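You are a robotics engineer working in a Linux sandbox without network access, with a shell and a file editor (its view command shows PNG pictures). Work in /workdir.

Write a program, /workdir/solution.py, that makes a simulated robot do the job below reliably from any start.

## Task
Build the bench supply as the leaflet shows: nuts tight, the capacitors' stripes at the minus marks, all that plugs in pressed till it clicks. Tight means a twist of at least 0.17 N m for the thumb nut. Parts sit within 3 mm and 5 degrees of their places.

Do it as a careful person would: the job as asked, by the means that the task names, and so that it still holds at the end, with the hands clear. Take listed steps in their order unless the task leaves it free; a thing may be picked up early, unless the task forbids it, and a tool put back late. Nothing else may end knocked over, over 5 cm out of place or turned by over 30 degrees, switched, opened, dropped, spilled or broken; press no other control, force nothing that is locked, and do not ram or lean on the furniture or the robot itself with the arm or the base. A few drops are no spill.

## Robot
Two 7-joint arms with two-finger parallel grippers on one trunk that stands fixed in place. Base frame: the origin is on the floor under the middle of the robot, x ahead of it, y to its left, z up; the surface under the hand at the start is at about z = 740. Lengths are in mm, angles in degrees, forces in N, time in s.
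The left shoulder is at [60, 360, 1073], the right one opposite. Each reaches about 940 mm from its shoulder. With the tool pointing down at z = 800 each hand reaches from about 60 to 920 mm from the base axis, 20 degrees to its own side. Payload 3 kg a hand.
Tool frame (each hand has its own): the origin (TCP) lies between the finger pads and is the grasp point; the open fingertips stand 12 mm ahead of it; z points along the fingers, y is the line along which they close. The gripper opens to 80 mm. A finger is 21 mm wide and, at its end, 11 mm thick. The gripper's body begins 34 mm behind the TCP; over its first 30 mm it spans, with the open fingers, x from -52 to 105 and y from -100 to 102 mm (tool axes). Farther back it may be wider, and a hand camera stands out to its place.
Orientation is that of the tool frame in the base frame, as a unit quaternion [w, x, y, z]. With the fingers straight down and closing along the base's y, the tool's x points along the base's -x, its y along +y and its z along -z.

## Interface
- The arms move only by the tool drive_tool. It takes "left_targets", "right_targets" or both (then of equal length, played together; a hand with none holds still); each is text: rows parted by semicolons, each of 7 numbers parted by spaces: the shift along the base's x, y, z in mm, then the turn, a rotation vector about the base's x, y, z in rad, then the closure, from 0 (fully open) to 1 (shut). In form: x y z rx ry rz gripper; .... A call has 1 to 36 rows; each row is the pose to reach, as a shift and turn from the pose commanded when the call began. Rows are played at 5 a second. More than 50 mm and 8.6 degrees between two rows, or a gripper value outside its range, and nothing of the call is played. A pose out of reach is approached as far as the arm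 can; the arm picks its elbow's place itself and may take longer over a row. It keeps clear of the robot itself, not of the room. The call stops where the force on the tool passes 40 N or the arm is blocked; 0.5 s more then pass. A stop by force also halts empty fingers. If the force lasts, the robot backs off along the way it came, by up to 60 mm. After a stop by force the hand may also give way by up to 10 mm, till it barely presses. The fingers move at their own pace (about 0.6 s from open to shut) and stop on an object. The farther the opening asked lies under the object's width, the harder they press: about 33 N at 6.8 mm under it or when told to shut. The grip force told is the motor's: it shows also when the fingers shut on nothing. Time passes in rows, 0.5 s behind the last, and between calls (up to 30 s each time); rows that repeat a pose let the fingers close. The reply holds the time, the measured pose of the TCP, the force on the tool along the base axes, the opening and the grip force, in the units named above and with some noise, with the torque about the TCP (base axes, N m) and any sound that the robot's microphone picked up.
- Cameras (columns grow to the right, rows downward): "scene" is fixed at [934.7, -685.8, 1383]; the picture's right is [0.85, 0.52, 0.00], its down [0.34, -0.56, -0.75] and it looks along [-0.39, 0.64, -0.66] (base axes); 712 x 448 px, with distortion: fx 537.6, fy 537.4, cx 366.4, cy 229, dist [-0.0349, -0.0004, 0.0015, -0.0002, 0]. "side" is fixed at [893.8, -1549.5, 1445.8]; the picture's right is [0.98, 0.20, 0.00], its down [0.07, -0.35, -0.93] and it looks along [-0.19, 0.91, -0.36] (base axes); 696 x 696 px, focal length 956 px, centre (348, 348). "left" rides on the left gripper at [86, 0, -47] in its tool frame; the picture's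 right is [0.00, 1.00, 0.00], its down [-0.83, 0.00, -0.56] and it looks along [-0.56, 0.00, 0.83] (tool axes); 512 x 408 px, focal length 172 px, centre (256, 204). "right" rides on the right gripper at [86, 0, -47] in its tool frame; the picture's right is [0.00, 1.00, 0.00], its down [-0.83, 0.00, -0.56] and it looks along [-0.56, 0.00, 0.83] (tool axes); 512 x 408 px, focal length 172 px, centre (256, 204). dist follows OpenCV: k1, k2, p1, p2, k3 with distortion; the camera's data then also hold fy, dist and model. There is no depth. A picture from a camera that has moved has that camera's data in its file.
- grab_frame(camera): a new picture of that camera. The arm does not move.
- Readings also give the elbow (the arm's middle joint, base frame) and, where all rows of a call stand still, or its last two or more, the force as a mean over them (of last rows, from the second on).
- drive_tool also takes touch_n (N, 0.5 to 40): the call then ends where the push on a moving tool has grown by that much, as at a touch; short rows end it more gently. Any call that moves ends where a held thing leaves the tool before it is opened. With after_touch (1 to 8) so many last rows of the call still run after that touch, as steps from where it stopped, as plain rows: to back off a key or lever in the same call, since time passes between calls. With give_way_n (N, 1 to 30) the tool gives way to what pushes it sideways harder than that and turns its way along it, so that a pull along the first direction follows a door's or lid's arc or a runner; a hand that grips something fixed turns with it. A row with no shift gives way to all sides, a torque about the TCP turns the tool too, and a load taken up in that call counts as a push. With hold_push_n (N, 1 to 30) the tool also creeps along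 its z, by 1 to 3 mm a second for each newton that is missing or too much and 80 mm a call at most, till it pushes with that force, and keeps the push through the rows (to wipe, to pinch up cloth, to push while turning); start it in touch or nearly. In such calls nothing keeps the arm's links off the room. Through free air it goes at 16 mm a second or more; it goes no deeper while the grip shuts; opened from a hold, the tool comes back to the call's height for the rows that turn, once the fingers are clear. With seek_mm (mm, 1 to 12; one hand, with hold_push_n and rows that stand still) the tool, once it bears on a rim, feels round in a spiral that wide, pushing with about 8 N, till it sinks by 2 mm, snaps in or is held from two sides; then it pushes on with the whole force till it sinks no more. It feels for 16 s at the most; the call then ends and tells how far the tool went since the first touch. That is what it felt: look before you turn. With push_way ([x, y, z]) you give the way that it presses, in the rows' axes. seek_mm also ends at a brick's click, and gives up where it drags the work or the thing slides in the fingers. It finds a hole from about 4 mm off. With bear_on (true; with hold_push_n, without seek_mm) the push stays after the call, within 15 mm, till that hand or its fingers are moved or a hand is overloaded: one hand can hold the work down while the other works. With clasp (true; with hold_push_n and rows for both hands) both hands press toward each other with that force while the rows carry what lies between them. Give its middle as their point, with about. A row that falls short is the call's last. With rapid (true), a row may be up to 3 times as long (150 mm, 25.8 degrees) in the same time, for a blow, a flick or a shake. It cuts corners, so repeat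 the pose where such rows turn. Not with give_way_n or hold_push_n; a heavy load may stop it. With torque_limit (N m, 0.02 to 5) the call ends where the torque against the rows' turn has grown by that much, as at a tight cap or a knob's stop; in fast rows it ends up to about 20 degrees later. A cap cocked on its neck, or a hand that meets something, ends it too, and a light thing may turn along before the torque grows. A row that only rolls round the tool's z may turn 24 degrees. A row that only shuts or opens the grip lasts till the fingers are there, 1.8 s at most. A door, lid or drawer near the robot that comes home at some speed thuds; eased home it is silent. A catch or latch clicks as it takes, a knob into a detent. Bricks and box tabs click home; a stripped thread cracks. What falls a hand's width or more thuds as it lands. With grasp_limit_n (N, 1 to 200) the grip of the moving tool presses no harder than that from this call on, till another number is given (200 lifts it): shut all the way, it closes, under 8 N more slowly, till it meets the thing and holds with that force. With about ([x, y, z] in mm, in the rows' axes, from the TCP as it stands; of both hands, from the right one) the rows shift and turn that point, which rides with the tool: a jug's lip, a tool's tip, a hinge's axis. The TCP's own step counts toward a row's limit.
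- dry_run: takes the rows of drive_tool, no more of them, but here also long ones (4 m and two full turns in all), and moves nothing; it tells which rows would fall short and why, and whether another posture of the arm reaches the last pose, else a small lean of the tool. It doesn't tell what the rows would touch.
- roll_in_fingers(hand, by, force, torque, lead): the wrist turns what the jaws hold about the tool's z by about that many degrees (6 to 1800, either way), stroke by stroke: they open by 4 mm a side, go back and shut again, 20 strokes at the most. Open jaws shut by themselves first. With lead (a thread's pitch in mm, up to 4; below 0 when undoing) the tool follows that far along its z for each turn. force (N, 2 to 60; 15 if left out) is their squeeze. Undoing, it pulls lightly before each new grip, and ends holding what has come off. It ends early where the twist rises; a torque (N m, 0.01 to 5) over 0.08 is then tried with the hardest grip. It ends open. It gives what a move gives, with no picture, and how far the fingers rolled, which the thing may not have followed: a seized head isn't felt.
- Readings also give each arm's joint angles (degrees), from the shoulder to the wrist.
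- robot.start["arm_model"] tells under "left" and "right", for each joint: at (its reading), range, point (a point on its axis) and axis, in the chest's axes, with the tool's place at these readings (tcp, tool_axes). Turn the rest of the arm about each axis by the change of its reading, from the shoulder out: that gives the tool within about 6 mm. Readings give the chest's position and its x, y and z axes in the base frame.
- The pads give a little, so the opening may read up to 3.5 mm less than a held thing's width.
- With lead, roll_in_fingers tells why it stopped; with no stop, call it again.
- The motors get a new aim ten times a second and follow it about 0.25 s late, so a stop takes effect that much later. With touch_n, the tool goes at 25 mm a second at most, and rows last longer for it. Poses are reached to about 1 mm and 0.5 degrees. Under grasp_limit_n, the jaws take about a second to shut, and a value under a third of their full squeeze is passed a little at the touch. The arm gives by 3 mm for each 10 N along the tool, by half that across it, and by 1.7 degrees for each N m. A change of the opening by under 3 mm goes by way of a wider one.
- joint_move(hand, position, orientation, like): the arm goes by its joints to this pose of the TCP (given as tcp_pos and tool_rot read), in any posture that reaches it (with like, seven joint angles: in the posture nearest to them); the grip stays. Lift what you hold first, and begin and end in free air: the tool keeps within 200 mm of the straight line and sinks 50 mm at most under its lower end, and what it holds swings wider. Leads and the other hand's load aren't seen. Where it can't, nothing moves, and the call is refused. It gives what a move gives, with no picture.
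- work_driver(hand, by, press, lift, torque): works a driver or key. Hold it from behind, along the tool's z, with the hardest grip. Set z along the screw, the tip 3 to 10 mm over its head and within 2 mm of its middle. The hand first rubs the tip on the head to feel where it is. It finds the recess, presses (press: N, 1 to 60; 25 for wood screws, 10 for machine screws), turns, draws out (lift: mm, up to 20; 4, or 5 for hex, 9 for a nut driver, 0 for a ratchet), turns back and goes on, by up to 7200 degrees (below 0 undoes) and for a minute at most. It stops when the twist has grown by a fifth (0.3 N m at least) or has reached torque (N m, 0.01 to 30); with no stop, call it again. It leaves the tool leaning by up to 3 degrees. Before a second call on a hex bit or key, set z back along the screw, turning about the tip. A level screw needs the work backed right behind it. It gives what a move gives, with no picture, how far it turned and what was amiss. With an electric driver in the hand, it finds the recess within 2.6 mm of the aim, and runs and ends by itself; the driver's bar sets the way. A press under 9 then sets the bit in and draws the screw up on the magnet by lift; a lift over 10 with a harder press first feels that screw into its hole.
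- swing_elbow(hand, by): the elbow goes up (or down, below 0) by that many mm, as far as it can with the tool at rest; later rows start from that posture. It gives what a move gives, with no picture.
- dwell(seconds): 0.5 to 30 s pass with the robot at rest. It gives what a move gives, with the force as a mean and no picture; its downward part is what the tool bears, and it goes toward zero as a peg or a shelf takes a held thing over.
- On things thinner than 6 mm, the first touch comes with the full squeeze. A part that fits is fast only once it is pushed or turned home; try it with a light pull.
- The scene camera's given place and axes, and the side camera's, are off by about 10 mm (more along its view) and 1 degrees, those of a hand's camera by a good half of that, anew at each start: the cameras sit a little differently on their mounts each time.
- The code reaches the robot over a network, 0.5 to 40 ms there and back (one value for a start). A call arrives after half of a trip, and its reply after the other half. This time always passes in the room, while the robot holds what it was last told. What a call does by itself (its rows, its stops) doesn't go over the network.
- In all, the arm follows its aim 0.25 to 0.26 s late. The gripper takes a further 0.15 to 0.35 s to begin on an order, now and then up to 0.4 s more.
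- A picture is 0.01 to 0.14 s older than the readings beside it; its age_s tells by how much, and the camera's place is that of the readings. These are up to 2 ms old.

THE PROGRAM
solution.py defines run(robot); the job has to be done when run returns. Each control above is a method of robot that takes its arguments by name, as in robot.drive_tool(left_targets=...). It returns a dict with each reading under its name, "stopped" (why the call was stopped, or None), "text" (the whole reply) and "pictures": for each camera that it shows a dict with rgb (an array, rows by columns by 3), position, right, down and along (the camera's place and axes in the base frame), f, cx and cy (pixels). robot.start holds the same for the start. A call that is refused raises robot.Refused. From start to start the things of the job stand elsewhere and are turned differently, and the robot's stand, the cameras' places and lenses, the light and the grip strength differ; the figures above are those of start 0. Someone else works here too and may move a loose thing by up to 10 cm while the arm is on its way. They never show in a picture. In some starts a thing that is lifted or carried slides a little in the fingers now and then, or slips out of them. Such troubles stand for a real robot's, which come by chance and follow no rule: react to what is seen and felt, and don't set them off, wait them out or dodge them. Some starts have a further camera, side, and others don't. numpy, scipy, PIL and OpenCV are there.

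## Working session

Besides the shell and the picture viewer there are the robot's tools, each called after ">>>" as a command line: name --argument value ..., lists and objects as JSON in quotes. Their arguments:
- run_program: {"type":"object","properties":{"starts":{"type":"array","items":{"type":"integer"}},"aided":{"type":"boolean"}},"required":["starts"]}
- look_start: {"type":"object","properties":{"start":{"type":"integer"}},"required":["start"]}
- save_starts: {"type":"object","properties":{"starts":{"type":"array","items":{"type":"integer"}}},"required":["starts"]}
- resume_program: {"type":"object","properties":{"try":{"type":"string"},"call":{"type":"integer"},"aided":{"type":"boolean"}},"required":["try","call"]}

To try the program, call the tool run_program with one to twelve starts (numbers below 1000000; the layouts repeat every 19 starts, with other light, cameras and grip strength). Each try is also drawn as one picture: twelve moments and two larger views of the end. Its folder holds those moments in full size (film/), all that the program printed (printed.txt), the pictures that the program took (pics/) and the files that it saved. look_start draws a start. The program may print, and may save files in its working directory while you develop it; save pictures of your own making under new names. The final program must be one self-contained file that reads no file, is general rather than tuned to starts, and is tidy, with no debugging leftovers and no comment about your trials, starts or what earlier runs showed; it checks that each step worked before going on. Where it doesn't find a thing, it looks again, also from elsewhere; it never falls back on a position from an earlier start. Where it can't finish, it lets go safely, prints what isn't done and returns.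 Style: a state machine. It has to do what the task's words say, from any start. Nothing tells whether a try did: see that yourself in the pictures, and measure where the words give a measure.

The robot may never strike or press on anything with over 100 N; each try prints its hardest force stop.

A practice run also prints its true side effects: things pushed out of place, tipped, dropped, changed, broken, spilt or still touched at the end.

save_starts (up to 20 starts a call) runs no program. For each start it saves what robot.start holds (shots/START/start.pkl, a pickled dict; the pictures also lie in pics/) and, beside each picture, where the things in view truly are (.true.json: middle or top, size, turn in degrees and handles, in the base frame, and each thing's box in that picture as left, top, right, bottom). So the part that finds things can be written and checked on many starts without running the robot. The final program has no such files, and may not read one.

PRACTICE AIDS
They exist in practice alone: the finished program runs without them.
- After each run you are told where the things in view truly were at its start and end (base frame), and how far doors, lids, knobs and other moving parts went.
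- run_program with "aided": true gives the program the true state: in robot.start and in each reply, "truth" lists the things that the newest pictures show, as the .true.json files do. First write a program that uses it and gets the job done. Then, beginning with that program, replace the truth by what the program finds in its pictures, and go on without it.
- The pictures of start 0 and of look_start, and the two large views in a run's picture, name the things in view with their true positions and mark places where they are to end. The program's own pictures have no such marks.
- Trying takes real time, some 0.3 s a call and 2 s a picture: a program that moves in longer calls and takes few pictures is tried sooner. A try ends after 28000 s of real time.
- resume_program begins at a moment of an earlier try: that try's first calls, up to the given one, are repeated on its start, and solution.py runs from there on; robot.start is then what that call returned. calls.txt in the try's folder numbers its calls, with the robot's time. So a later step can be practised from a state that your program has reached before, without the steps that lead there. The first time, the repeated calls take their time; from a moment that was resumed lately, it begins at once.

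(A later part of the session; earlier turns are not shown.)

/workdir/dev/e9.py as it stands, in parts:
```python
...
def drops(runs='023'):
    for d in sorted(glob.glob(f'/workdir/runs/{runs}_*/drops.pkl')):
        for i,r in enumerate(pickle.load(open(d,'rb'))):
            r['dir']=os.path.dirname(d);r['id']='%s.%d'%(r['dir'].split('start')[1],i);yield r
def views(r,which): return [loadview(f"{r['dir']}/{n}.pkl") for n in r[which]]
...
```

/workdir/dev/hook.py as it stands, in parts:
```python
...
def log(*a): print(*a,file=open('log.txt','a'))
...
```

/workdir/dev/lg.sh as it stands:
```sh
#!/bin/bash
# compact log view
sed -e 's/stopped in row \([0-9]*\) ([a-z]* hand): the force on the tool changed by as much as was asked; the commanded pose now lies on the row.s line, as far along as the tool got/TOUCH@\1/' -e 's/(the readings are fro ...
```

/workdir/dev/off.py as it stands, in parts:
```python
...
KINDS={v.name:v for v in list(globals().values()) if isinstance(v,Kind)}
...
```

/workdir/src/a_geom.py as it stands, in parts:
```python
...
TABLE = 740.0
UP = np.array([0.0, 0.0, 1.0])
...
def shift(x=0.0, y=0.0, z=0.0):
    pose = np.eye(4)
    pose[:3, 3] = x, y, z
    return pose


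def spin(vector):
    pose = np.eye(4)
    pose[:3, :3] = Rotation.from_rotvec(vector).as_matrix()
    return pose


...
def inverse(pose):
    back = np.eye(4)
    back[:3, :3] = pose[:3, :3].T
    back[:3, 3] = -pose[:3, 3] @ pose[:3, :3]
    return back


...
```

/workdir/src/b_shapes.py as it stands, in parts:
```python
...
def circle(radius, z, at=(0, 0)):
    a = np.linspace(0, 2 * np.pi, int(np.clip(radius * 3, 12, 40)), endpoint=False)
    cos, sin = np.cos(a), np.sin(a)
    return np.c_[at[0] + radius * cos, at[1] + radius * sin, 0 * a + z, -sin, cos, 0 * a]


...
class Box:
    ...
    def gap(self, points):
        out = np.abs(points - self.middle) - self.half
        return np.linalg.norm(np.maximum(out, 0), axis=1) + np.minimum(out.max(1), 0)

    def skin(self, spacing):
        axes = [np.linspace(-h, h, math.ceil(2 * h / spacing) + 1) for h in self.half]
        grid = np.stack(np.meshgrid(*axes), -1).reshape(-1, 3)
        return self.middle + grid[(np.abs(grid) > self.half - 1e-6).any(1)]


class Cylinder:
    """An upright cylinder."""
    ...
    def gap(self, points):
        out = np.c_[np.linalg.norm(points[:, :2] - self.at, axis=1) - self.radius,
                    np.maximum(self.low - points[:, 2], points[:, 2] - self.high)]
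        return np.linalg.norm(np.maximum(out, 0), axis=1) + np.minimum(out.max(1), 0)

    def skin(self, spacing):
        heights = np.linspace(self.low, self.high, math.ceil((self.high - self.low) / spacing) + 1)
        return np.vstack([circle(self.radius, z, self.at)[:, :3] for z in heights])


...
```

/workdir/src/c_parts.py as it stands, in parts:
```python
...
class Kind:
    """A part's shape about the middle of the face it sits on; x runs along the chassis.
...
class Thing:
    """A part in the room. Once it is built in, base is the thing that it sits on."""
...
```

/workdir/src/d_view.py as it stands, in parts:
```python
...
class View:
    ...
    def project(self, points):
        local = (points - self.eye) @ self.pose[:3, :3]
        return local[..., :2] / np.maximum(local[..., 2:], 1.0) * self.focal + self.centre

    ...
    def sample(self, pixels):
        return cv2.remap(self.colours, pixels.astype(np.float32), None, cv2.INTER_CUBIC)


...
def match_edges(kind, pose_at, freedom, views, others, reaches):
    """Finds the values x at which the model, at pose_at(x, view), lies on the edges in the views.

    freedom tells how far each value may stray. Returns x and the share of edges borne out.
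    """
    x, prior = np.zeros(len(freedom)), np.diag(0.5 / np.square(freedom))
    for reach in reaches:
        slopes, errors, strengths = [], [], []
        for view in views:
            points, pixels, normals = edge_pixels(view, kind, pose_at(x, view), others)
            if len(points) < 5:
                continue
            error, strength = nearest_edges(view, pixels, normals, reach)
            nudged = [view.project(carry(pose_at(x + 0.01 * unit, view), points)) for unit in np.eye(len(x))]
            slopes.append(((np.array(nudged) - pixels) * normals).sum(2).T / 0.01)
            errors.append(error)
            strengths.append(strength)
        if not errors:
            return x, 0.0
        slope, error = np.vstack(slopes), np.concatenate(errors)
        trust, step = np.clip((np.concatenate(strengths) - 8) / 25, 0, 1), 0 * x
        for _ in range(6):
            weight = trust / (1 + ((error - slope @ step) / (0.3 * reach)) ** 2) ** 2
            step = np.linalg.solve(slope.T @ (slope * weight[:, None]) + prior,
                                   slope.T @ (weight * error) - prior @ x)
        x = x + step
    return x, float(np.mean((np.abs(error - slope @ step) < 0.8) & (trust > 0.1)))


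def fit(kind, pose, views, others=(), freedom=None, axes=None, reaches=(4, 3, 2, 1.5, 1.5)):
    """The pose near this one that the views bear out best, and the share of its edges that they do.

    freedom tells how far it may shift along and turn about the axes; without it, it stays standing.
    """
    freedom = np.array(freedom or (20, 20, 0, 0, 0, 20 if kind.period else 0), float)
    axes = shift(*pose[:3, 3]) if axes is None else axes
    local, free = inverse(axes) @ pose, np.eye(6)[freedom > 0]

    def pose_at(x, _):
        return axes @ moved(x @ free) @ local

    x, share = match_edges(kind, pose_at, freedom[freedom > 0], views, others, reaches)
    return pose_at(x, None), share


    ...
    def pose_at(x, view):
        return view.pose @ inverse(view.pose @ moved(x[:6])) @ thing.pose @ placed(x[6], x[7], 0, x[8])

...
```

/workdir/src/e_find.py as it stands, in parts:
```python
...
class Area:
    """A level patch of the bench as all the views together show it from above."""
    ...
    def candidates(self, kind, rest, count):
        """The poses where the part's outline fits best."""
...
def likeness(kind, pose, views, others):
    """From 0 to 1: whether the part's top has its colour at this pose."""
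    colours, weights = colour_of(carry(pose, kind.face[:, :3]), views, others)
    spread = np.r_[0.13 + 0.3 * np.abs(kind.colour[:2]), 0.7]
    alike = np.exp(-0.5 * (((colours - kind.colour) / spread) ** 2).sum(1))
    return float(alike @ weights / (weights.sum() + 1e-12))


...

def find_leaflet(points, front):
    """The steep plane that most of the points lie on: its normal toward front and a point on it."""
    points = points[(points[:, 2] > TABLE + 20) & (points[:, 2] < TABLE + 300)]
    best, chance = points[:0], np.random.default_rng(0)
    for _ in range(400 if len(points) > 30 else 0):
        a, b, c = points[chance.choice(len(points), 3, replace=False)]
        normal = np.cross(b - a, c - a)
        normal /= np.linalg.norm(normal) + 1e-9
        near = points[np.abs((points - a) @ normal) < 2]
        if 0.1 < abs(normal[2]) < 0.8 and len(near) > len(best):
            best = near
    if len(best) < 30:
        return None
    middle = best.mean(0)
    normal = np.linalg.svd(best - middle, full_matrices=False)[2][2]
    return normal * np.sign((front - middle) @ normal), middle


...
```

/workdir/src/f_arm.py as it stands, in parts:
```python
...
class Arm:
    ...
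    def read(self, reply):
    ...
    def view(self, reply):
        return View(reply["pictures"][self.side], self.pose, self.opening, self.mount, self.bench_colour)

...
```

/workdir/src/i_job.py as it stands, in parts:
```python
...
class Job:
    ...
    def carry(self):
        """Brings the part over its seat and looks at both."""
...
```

View /workdir/dev/a.png

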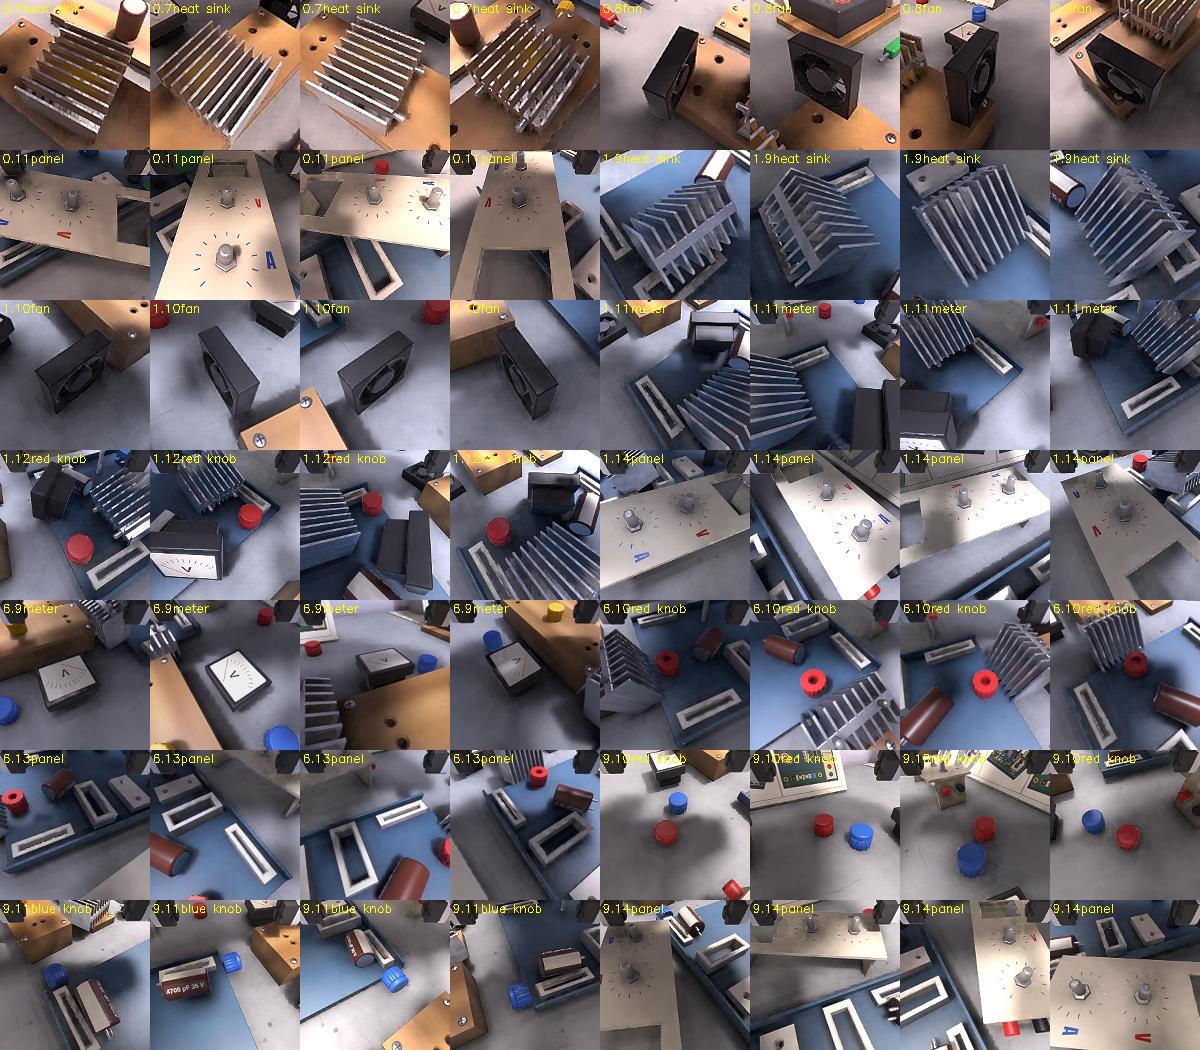

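```bash
cd /workdir; cat > dev/e10.py <<'E'
exec(open('/workdir/dev/e9.py').read().split("if __name__")[0])
import collections
R=collections.defaultdict(list)
for r in drops():
    if r.get('true') and r['close']:
        c=np.array(r['true']['centre']);o=[]
        for v in views(r,'close'):
            P=c+np.random.default_rng(0).uniform(-4,4,(40,3));col=np.log(v.sample(v.project(P)[None])[0].clip(0)+4)
            t=np.c_[col[:,0]-col[:,1],col[:,2]-col[:,1],col.mean(1)]-v.bench_colour;o.append(np.median(t,0))
        R[r['kind']]+=o
for k,o in R.items(): o=np.array(o);print(k,len(o),np.percentile(o,[10,50,90],axis=0).round(2).T.tolist(),KINDS[k].colour)
E
OMP_NUM_THREADS=1 python3 dev/e10.py; dev/lg.sh runs/023_start6/log.txt | grep -E "^#(248|250) " | cut -c1-300; grep -E "#(248|250) " runs/023_start6/log.txt | cut -c100-400
```

```text
clamp disc 16 [[0.02, 0.02, 0.03], [0.01, 0.03, 0.05], [-1.0, -0.7, -0.33]] (0.03, -0.07, 0.25)
thumb nut 28 [[0.2, 0.23, 0.26], [-0.78, -0.72, -0.67], [-1.36, -0.91, -0.33]] (0.22, -0.78, -0.2)
capacitor 28 [[0.03, 0.26, 0.52], [-0.13, -0.07, -0.03], [-1.16, -0.26, 0.5]] (0.02, 0.0, 0.1)
relay 16 [[-0.81, -0.72, -0.53], [0.45, 0.49, 0.56], [-0.87, -0.49, -0.01]] (-0.68, 0.45, -0.45)
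fuse carrier 16 [[-0.03, 0.24, 0.3], [-1.53, -0.61, -0.06], [-1.0, -0.35, 0.45]] (0.19, -1.08, -0.2)
heat sink 16 [[-0.07, 0.02, 0.21], [-0.36, -0.01, 0.17], [-1.01, -0.73, -0.52]] (0.0, 0.0, 0.0)
fan 16 [[0.01, 0.04, 0.08], [0.03, 0.04, 0.09], [-1.46, -1.15, -0.79]] (0.0, 0.12, -1.0)
transformer 12 [[0.0, 0.02, 0.63], [-0.49, 0.0, 0.04], [-3.08, -1.13, -0.69]] (0.55, -0.45, -0.3)
board 16 [[-0.89, -0.17, 0.07], [-0.39, -0.14, -0.03], [-1.49, -0.78, 0.24]] (-0.62, -0.32, -1.0)
rectifier 12 [[0.01, 0.03, 0.05], [0.04, 0.05, 0.1], [-1.56, -1.16, -0.63]] (0.02, 0.09, -1.1)
#248 t=493 r n=19 [31.9, 5.0, 7.6] -> 848.4 -313.8 84.1 F[-1.2, -0.2, 1.6] op 79.8 g 0 
#250 t=495 r n=21 [27.6, -1.2, 2.2] -> 847.6 -313.7 83.0 F[0.7, 1.0, -0.9] op 79.8 g 0 
0.03, 0.0] op 79.8 g 0 
.02, 0.01] op 79.8 g 0 
```

```bash
cd /workdir; grep -A0 -E "#(247|248|249|250|251) " runs/023_start6/log.txt | cut -c1-330; grep -n "^ *24[6-9]\|^ *25[0-2]" runs/023_start6/calls.txt | cut -c1-200 | head; grep -h "out of reach" runs/01[6-9]*/log.txt | head -3 | cut -c1-400; sed -n 1,3p runs/023_start6/joints.txt; grep -n "848.4, -313.8\|847.6, -313.7\|852.9, -335.6\|841.1, -314.8" runs/023_start6/joints.txt
```

```text
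   #248 t=493 drive r n=19 last=[31.9, 5.0, 7.6]  -> 848.4 -313.8 84.1 F[-1.2, -0.2, 1.6] M[0.03, -0.03, 0.0] op 79.8 g 0 
--
   #250 t=495 drive r n=21 last=[27.6, -1.2, 2.2]  -> 847.6 -313.7 83.0 F[0.7, 1.0, -0.9] M[0.03, 0.02, 0.01] op 79.8 g 0 
246:246 470.5 s drive_tool
247:247 472.6 s drive_tool
248:248 473.6 s drive_tool
249:249 474.9 s drive_tool
250:250 476.0 s drive_tool
251:251 478.5 s drive_tool
252:252 478.6 s grab_frame
left [349.3, 399.3, 1049.5] [0.0, 0.001, 1.0, 0.0] [2.4, -48.4, -9.8, 163.0, -8.0, 65.2, -0.8] [-120.1, 380.2, 1342.1]
right [350.7, -400.5, 1050.3] [0.0, 0.0, 1.0, 0.0] [1.7, -47.9, -9.3, 162.7, -7.6, 65.0, -1.3] [-119.4, -380.5, 1345.2]
left [349.4, 399.2, 1049.6] [0.0, 0.001, 1.0, 0.0] [2.5, -48.3, -9.8, 162.9, -8.0, 65.2, -0.8] [-120.1, 380.2, 1342.1]
167:right [841.1, -314.8, 818.7] [0.001, 1.0, -0.001, 0.001] [-0.6, 63.3, 7.1, 56.3, -7.3, 60.6, -173.8] [378.7, -351.5, 1141.4]
168:right [848.4, -313.8, 824.1] [-0.022, 0.945, -0.322, -0.05] [0.9, 76.6, 4.4, 29.8, 0.2, 78.0, -140.3] [385.8, -349.7, 1065.2]
169:right [847.6, -313.7, 823.0] [-0.025, 0.906, -0.419, -0.059] [0.9, 79.9, 4.4, 24.0, 1.2, 80.8, -128.7] [386.0, -348.5, 1045.8]
170:right [852.9, -335.6, 827.0] [-0.034, -0.258, 0.966, -0.011] [5.0, 79.5, -10.7, 24.7, 8.6, 79.8, -29.1] [386.7, -344.8, 1050.1]
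```

```bash
cd /workdir; python3 - <<'E'
p='src/b_shapes.py';s=open(p).read()
s=s.replace("np.clip(radius * 3, 12, 40)","np.clip(radius * 3, 4, 40)")
open(p,'w').write(s)
p='src/d_view.py';s=open(p).read()
s=s.replace('''    edges = kind.edges(carry(inverse(pose), view.eye))
    if upright(pose):
        edges = edges[edges[:, 2] > -0.1]
''','''    edges = kind.edges(carry(inverse(pose), view.eye))
    if upright(pose):
        edges = edges[edges[:, 2] > -0.1]
    if not len(edges):
        return np.zeros((3, 0, 3))
''')
s=s.replace('''Returns x and the share of edges borne out.''','''Returns x and which edge points are borne out.''')
s=s.replace("            return x, 0.0\n","            return x, np.zeros(1, bool)\n")
s=s.replace("return x, float(np.mean((np.abs(error - slope @ step) < 0.8) & (trust > 0.1)))","return x, (np.abs(error - slope @ step) < 0.8) & (trust > 0.1)")
s=s.replace('''    x, share = match_edges(kind, pose_at, freedom[freedom > 0], views, others, reaches)
    return pose_at(x, None), share
''','''    x, borne_out = match_edges(kind, pose_at, freedom[freedom > 0], views, others, reaches)
    return pose_at(x, None), float(borne_out.mean())


def evidence(kind, pose, views, others):
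    """How many of the model's edge points the views bear out at this pose, less those they do not."""
    borne_out = match_edges(kind, lambda x, _: pose @ shift(*x), (0.1,) * 3, views, others, (1.5,))[1]
    return float((borne_out - 0.45).sum())
''')
open(p,'w').write(s)
p='src/e_find.py';s=open(p).read()
s=s.replace('''    origins = np.repeat(np.arange(len(places)), 2000)
    turns, middles, scale = Rotation.random(len(origins), random_state=0), places[origins], 0.25 * kind.span
''','''    origins = chance.integers(len(places), size=50000)
    lying = Rotation.from_rotvec(chance.uniform(0, 2 * np.pi, (35000, 1)) * UP) * SIDES[chance.integers(24, size=35000)]
    turns = Rotation.concatenate([lying, Rotation.random(15000, random_state=0)])
    middles, scale = places[origins], min(0.25 * kind.span, 8)
''')
s=s.replace('''class Clues:''','''SIDES = Rotation.create_group("O")


class Clues:''')
a=s.index('def settle');b=s.index('def find_leaflet')
s=s[:a]+'''def settle(kind, pose, views, others):
    """Fits the part near this pose, free to tilt; returns the pose and how sure it is to be there."""
    pose, share = fit(kind, pose, views, others, (20,) * 6, reaches=(4, 3, 2, 1.5))
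    body = carry(pose, kind.skin[kind.skin[:, 2] > (1 if upright(pose) else -99)])
    if carry(pose, kind.skin)[:, 2].min() < TABLE - 3 or any(thing.gap(body).min() < -4.5 for thing in others):
        return pose, 0.0
    return pose, share * likeness(kind, pose, views, others) ** 0.3


def find_anyhow(kind, views, target, reach, others):
    """The likeliest pose of the part near the target, however it has fallen, and how sure that is."""
    area = Area(views, shift(*target[:2], TABLE), (reach + kind.radius,) * 2, 1.3 + 1.3 * (kind.radius > 50))
    standing = [pose for rest in (0, 10, 32) for pose in area.candidates(kind, rest, 3)]
    found = [settle(kind, pose, views, others) for pose in standing + guesses(kind, views, target, reach, others)]
    pose, sureness = max(found, key=lambda entry: entry[1])
    middle = kind.core.mean(0)
    found = [settle(kind, pose @ shift(*middle) @ spin(way) @ shift(*-middle), views, others) for way in SIDES.as_rotvec()]
    found = [entry for entry in found if entry[1] > 0.75 * sureness] + [(pose, sureness)]
    return max(found, key=lambda entry: evidence(kind, entry[0], views, others))


'''+s[b:]
open(p,'w').write(s)
p='dev/e11.py';s=open(p).read()
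s=s.replace("t=r.get('true')\n","t=r.get('true')\n    T+=[Thing(Kind('x',[Cylinder(8,-8,8)],None,None),shift(*o['true']['centre'])) for o in drops(os.environ.get('RUNS','023')) if o['dir']==r['dir'] and int(o['id'].split('.')[1])<int(r['id'].split('.')[1]) and o.get('true') and o['kind']==r['kind']]\n")
open(p,'w').write(s)
E
export OMP_NUM_THREADS=1; (timeout 575 python3 dev/e11.py close 0 2 > /tmp/o0 2>&1 & timeout 575 python3 dev/e11.py close 1 2 > /tmp/o1 2>&1; wait); cat /tmp/o0 /tmp/o1 | sort -k2,3 -s
```

```text
9.11 blue knob 0.79 tilt 92 low -0.4 [ 721. -143.  750.] 18s
6.12 board 0.27 tilt 177 low 21.7 (166, [6, -91, 12]) 23s
1.13 board 0.68 tilt 0 low 11.8 (0, [0, 0, 0]) 29s
9.13 board 0.81 tilt 2 low 11.7 (2, [0, 1, 0]) 23s
0.10 board 0.91 tilt 177 low 4.8 (177, [0, 0, 0]) 24s
9.3 capacitor 0.59 tilt 92 low 9.2 (90, [0, 1, 1]) 19s
6.2 capacitor 0.61 tilt 91 low 9.2 (90, [-1, 0, 0]) 22s
1.5 capacitor 0.63 tilt 91 low 8.8 (90, [0, 0, 0]) 19s
0.2 capacitor 0.74 tilt 2 low 3.1 (0, [1, 0, -1]) 19s
6.3 capacitor 0.74 tilt 90 low 8.5 (90, [0, 0, -1]) 22s
9.4 capacitor 0.74 tilt 92 low 10.2 (90, [-1, 0, 0]) 22s
0.3 capacitor 0.76 tilt 180 low 11.0 (90, [67, -67, 21]) 20s
0.0 clamp disc 0.84 tilt 142 low -0.2 (143, [1, 0, 0]) 20s
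1.0 clamp disc 0.80 tilt 0 low 0.2 (0, [0, 0, 0]) 18s
6.0 clamp disc 0.82 tilt 1 low -0.6 (0, [0, 0, 0]) 20s
9.0 clamp disc 0.83 tilt 15 low -0.6 (15, [0, 1, -1]) 20s
0.8 fan 0.74 tilt 90 low 31.0 (0, [0, 0, 0]) 17s
9.9 fan 0.81 tilt 98 low 27.9 (8, [0, 0, 0]) 20s
1.10 fan 0.86 tilt 0 low -0.3 (0, [1, 0, 0]) 17s
6.8 fan 0.86 tilt 179 low -0.7 (0, [0, 0, 0]) 17s
1.8 fuse carrier 0.62 tilt 177 low 0.3 (180, [1, -1, 1]) 17s
9.7 fuse carrier 0.75 tilt 3 low 4.3 (0, [0, 0, -1]) 20s
0.6 fuse carrier 0.62 tilt 88 low -0.4 (90, [-1, 0, -1]) 20s
6.6 fuse carrier 0.84 tilt 2 low 4.4 (0, [0, 1, -1]) 18s
0.7 heat sink 0.40 tilt 179 low 30.2 (90, [-6, 9, 10]) 21s
6.7 heat sink 0.31 tilt 91 low 38.2 (157, [-79, 88, 25]) 22s
1.9 heat sink 0.46 tilt 50 low 9.6 (43, [7, 7, 1]) 22s
9.8 heat sink 0.76 tilt 90 low 11.2 (90, [-6, 3, 0]) 22s
1.11 meter 0.68 tilt 76 low 8.7 [ 680. -150.  767.] 22s
6.9 meter 0.74 tilt 0 low -0.2 [ 816. -164.  754.] 18s
0.11 panel 0.50 tilt 5 low -1.7 [701. -23. 772.] 22s
1.14 panel 0.65 tilt 0 low -0.3 [716.   8. 768.] 24s
9.14 panel 0.69 tilt 0 low -0.2 [708. -11. 768.] 24s
6.13 panel 0.72 tilt 0 low 0.2 [724.  23. 768.] 18s
6.5 rectifier 0.67 tilt 86 low 8.5 (90, [0, 0, 0]) 20s
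1.7 rectifier 0.68 tilt 88 low 8.4 (90, [0, 0, -1]) 16s
9.6 rectifier 0.79 tilt 33 low 9.7 (34, [0, 0, -1]) 20s
1.12 red knob 0.81 tilt 2 low 8.9 [ 720. -111.  757.] 21s
6.10 red knob 0.70 tilt 2 low 9.6 [ 701. -130.  758.] 18s
9.10 red knob 0.83 tilt 1 low -0.3 [799. -67. 748.] 16s
0.4 relay 0.65 tilt 88 low 8.4 (90, [1, 0, 0]) 20s
1.6 relay 0.71 tilt 88 low 9.0 (90, [1, 0, 0]) 14s
6.4 relay 0.71 tilt 179 low 8.8 (180, [0, 1, 1]) 21s
9.5 relay 0.75 tilt 178 low 9.0 (180, [-1, 0, 1]) 21s
1.1 thumb nut 0.82 tilt 4 low -0.5 (0, [0, 0, 0]) 21s
1.3 thumb nut 0.77 tilt 3 low 57.3 (0, [0, 0, 0]) 18s
6.1 thumb nut 0.65 tilt 90 low -1.3 (90, [0, -1, 0]) 20s
9.1 thumb nut 0.80 tilt 1 low -0.8 (0, [0, 1, -1]) 17s
0.1 thumb nut 0.78 tilt 5 low -0.3 (0, [0, 0, 0]) 20s
1.2 thumb nut 0.65 tilt 178 low 0.3 (180, [-1, 0, 1]) 18s
9.2 thumb nut 0.75 tilt 3 low -1.4 (0, [1, 0, -1]) 20s
0.9 transformer 0.77 tilt 1 low 1.0 (0, [1, 0, 1]) 18s
6.11 transformer 0.77 tilt 1 low 0.3 (0, [0, 0, 1]) 17s
9.12 transformer 0.84 tilt 157 low 2.3 (26, [0, 0, 2]) 18s
```

```bash
cd /workdir && wc -l src/* && cat src/a_geom.py src/b_shapes.py
```

```text
  112 src/a_geom.py
  100 src/b_shapes.py
  138 src/c_parts.py
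  198 src/d_view.py
  248 src/e_find.py
  150 src/f_arm.py
  128 src/g_bench.py
  195 src/h_plan.py
  401 src/i_job.py
 1670 total
"""Builds the bench supply: a state machine that finds, picks, sets and checks each part."""
import itertools
import math
import re
from dataclasses import dataclass, field
from enum import Enum
from functools import cache, cached_property

import cv2
import numpy as np
from scipy.optimize import least_squares
from scipy.spatial.transform import Rotation

TABLE = 740.0
UP = np.array([0.0, 0.0, 1.0])


# ---------------------------------------------------------------- poses (4 x 4, mm, degrees)

def shift(x=0.0, y=0.0, z=0.0):
    pose = np.eye(4)
    pose[:3, 3] = x, y, z
    return pose


def spin(vector):
    pose = np.eye(4)
    pose[:3, :3] = Rotation.from_rotvec(vector).as_matrix()
    return pose


def turn(axis, degrees):
    return spin(np.radians(degrees) * np.eye(3)["xyz".index(axis)])


def placed(x, y, z, yaw=0.0):
    return shift(x, y, z) @ turn("z", yaw)


def moved(values):
    """A shift along and a turn about the three axes."""
    return shift(*values[:3]) @ spin(np.radians(values[3:]))


def raised(pose, height):
    return shift(z=height) @ pose


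def inverse(pose):
    back = np.eye(4)
    back[:3, :3] = pose[:3, :3].T
    back[:3, 3] = -pose[:3, 3] @ pose[:3, :3]
    return back


def carry(pose, points):
    return np.asarray(points, float) @ pose[:3, :3].T + pose[:3, 3]


def twist(start, goal):
    """The turn from start to goal, as a rotation vector in the base frame."""
    return Rotation.from_matrix(goal[:3, :3] @ start[:3, :3].T).as_rotvec()


def angle(start, goal):
    return math.degrees(np.linalg.norm(twist(start, goal)))


def distance(start, goal):
    return float(np.linalg.norm(goal[:3, 3] - start[:3, 3]))


def off_line(point, start, end):
    """How far the point is from the line that runs from start to end."""
    way = end - start
    return float(np.linalg.norm(start + way * np.clip((point - start) @ way / (way @ way + 1e-9), 0, 1) - point))


def between(start, goal, share):
    pose = spin(twist(start, goal) * share) @ start
    pose[:3, 3] = start[:3, 3] + (goal[:3, 3] - start[:3, 3]) * share
    return pose


def yaw_of(pose):
    return math.degrees(math.atan2(pose[1, 0] - pose[0, 1], pose[0, 0] + pose[1, 1]))


def tilt_of(pose):
    return math.degrees(math.acos(np.clip(pose[2, 2], -1, 1)))


def upright(pose):
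    return tilt_of(pose) < 6


def wrap(degrees, period=360.0):
    return (degrees + period / 2) % period - period / 2


def pointing_down(yaw, lean=0.0):
    """Fingers down and leaning ahead by lean; the camera is behind them, looking toward yaw."""
    return turn("z", yaw) @ turn("y", 180 - lean)


def heading_of(tool):
    """The yaw and lean that pointing_down would take for this pose of a tool."""
    yaw = math.degrees(math.atan2(-tool[0, 1], tool[1, 1]))
    ahead = (turn("z", -yaw) @ tool)[:3, 2]
    return yaw, math.degrees(math.atan2(ahead[0], -ahead[2]))


# ---------------------------------------------------------------- shapes

def segment(start, end, spacing=3.0):
    start, end = np.array(start, float), np.array(end, float)
    length = np.linalg.norm(end - start)
    count = int(np.clip(length / spacing, 3, 16))
    along = (np.arange(count)[:, None] + 1) / (count + 1)
    return np.hstack([start + (end - start) * along, np.tile((end - start) / length, (count, 1))])


def circle(radius, z, at=(0, 0)):
    a = np.linspace(0, 2 * np.pi, int(np.clip(radius * 3, 4, 40)), endpoint=False)
    cos, sin = np.cos(a), np.sin(a)
    return np.c_[at[0] + radius * cos, at[1] + radius * sin, 0 * a + z, -sin, cos, 0 * a]


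def corners(size, at):
    return [(at[0] + i * size[0] / 2, at[1] + j * size[1] / 2)
            for i, j in ((-1, -1), (1, -1), (1, 1), (-1, 1))]


def rectangle(size, z, at=(0, 0)):
    c = corners(size, at)
    return np.vstack([segment((*c[i - 1], z), (*c[i], z)) for i in range(4)])


class Box:
    """An upright box. Edges are rows of a point and its tangent."""

    def __init__(self, size, low, high, at=(0, 0), drawn=True):
        self.size, self.low, self.high, self.at, self.drawn = size, low, high, at, drawn
        self.middle = np.array([*at, (low + high) / 2])
        self.half = np.array([*size, high - low]) / 2
        self.lines = np.vstack([rectangle(size, low, at), rectangle(size, high, at)]
                               + [segment((*c, low), (*c, high)) for c in corners(size, at)
                                  if high - low > 5])

    def edges(self, eye):
        return self.lines

    def hides(self, points, rays, margin):
        near = (self.middle - self.half - margin - points) / rays
        far = (self.middle + self.half + margin - points) / rays
        return np.maximum(np.minimum(near, far).max(1), 0) < np.minimum(np.maximum(near, far).min(1), 1)

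    def gap(self, points):
        out = np.abs(points - self.middle) - self.half
        return np.linalg.norm(np.maximum(out, 0), axis=1) + np.minimum(out.max(1), 0)

    def skin(self, spacing):
        axes = [np.linspace(-h, h, math.ceil(2 * h / spacing) + 1) for h in self.half]
        grid = np.stack(np.meshgrid(*axes), -1).reshape(-1, 3)
        return self.middle + grid[(np.abs(grid) > self.half - 1e-6).any(1)]


class Cylinder:
    """An upright cylinder."""

    def __init__(self, radius, low, high, at=(0, 0), drawn=True):
        self.radius, self.low, self.high, self.at, self.drawn = radius, low, high, at, drawn
        self.lines = np.vstack([circle(radius, low, at), circle(radius, high, at)])

    def edges(self, eye):
        way = eye[:2] - self.at
        if self.high - self.low < 5 or np.hypot(*way) <= self.radius:
            return self.lines
        bearing, spread = math.atan2(way[1], way[0]), math.acos(self.radius / np.hypot(*way))
        sides = [self.at + self.radius * np.array([math.cos(a), math.sin(a)])
                 for a in (bearing - spread, bearing + spread)]
        return np.vstack([self.lines] + [segment((*s, self.low), (*s, self.high), 2) for s in sides])

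    def hides(self, points, rays, margin):
        flat = points[:, :2] - self.at
        a, b = (rays[:, :2] ** 2).sum(1), (flat * rays[:, :2]).sum(1)
        square = b * b - a * ((flat ** 2).sum(1) - (self.radius + margin) ** 2)
        root = np.sqrt(np.maximum(square, 0))
        low = (self.low - margin - points[:, 2]) / rays[:, 2]
        high = (self.high + margin - points[:, 2]) / rays[:, 2]
        enter = np.maximum(np.maximum((-b - root) / a, np.minimum(low, high)), 0)
        return (square > 0) & (enter < np.minimum(np.minimum((root - b) / a, np.maximum(low, high)), 1))

    def gap(self, points):
        out = np.c_[np.linalg.norm(points[:, :2] - self.at, axis=1) - self.radius,
                    np.maximum(self.low - points[:, 2], points[:, 2] - self.high)]
        return np.linalg.norm(np.maximum(out, 0), axis=1) + np.minimum(out.max(1), 0)

    def skin(self, spacing):
        heights = np.linspace(self.low, self.high, math.ceil((self.high - self.low) / spacing) + 1)
        return np.vstack([circle(self.radius, z, self.at)[:, :3] for z in heights])


def hidden(solids, points, eye, margin):
    rays = eye - points
    rays[np.abs(rays) < 1e-6] = 1e-6
    out = np.zeros(len(points), bool)
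    for solid in solids:
        out |= solid.hides(points, rays, margin)
    return out
```

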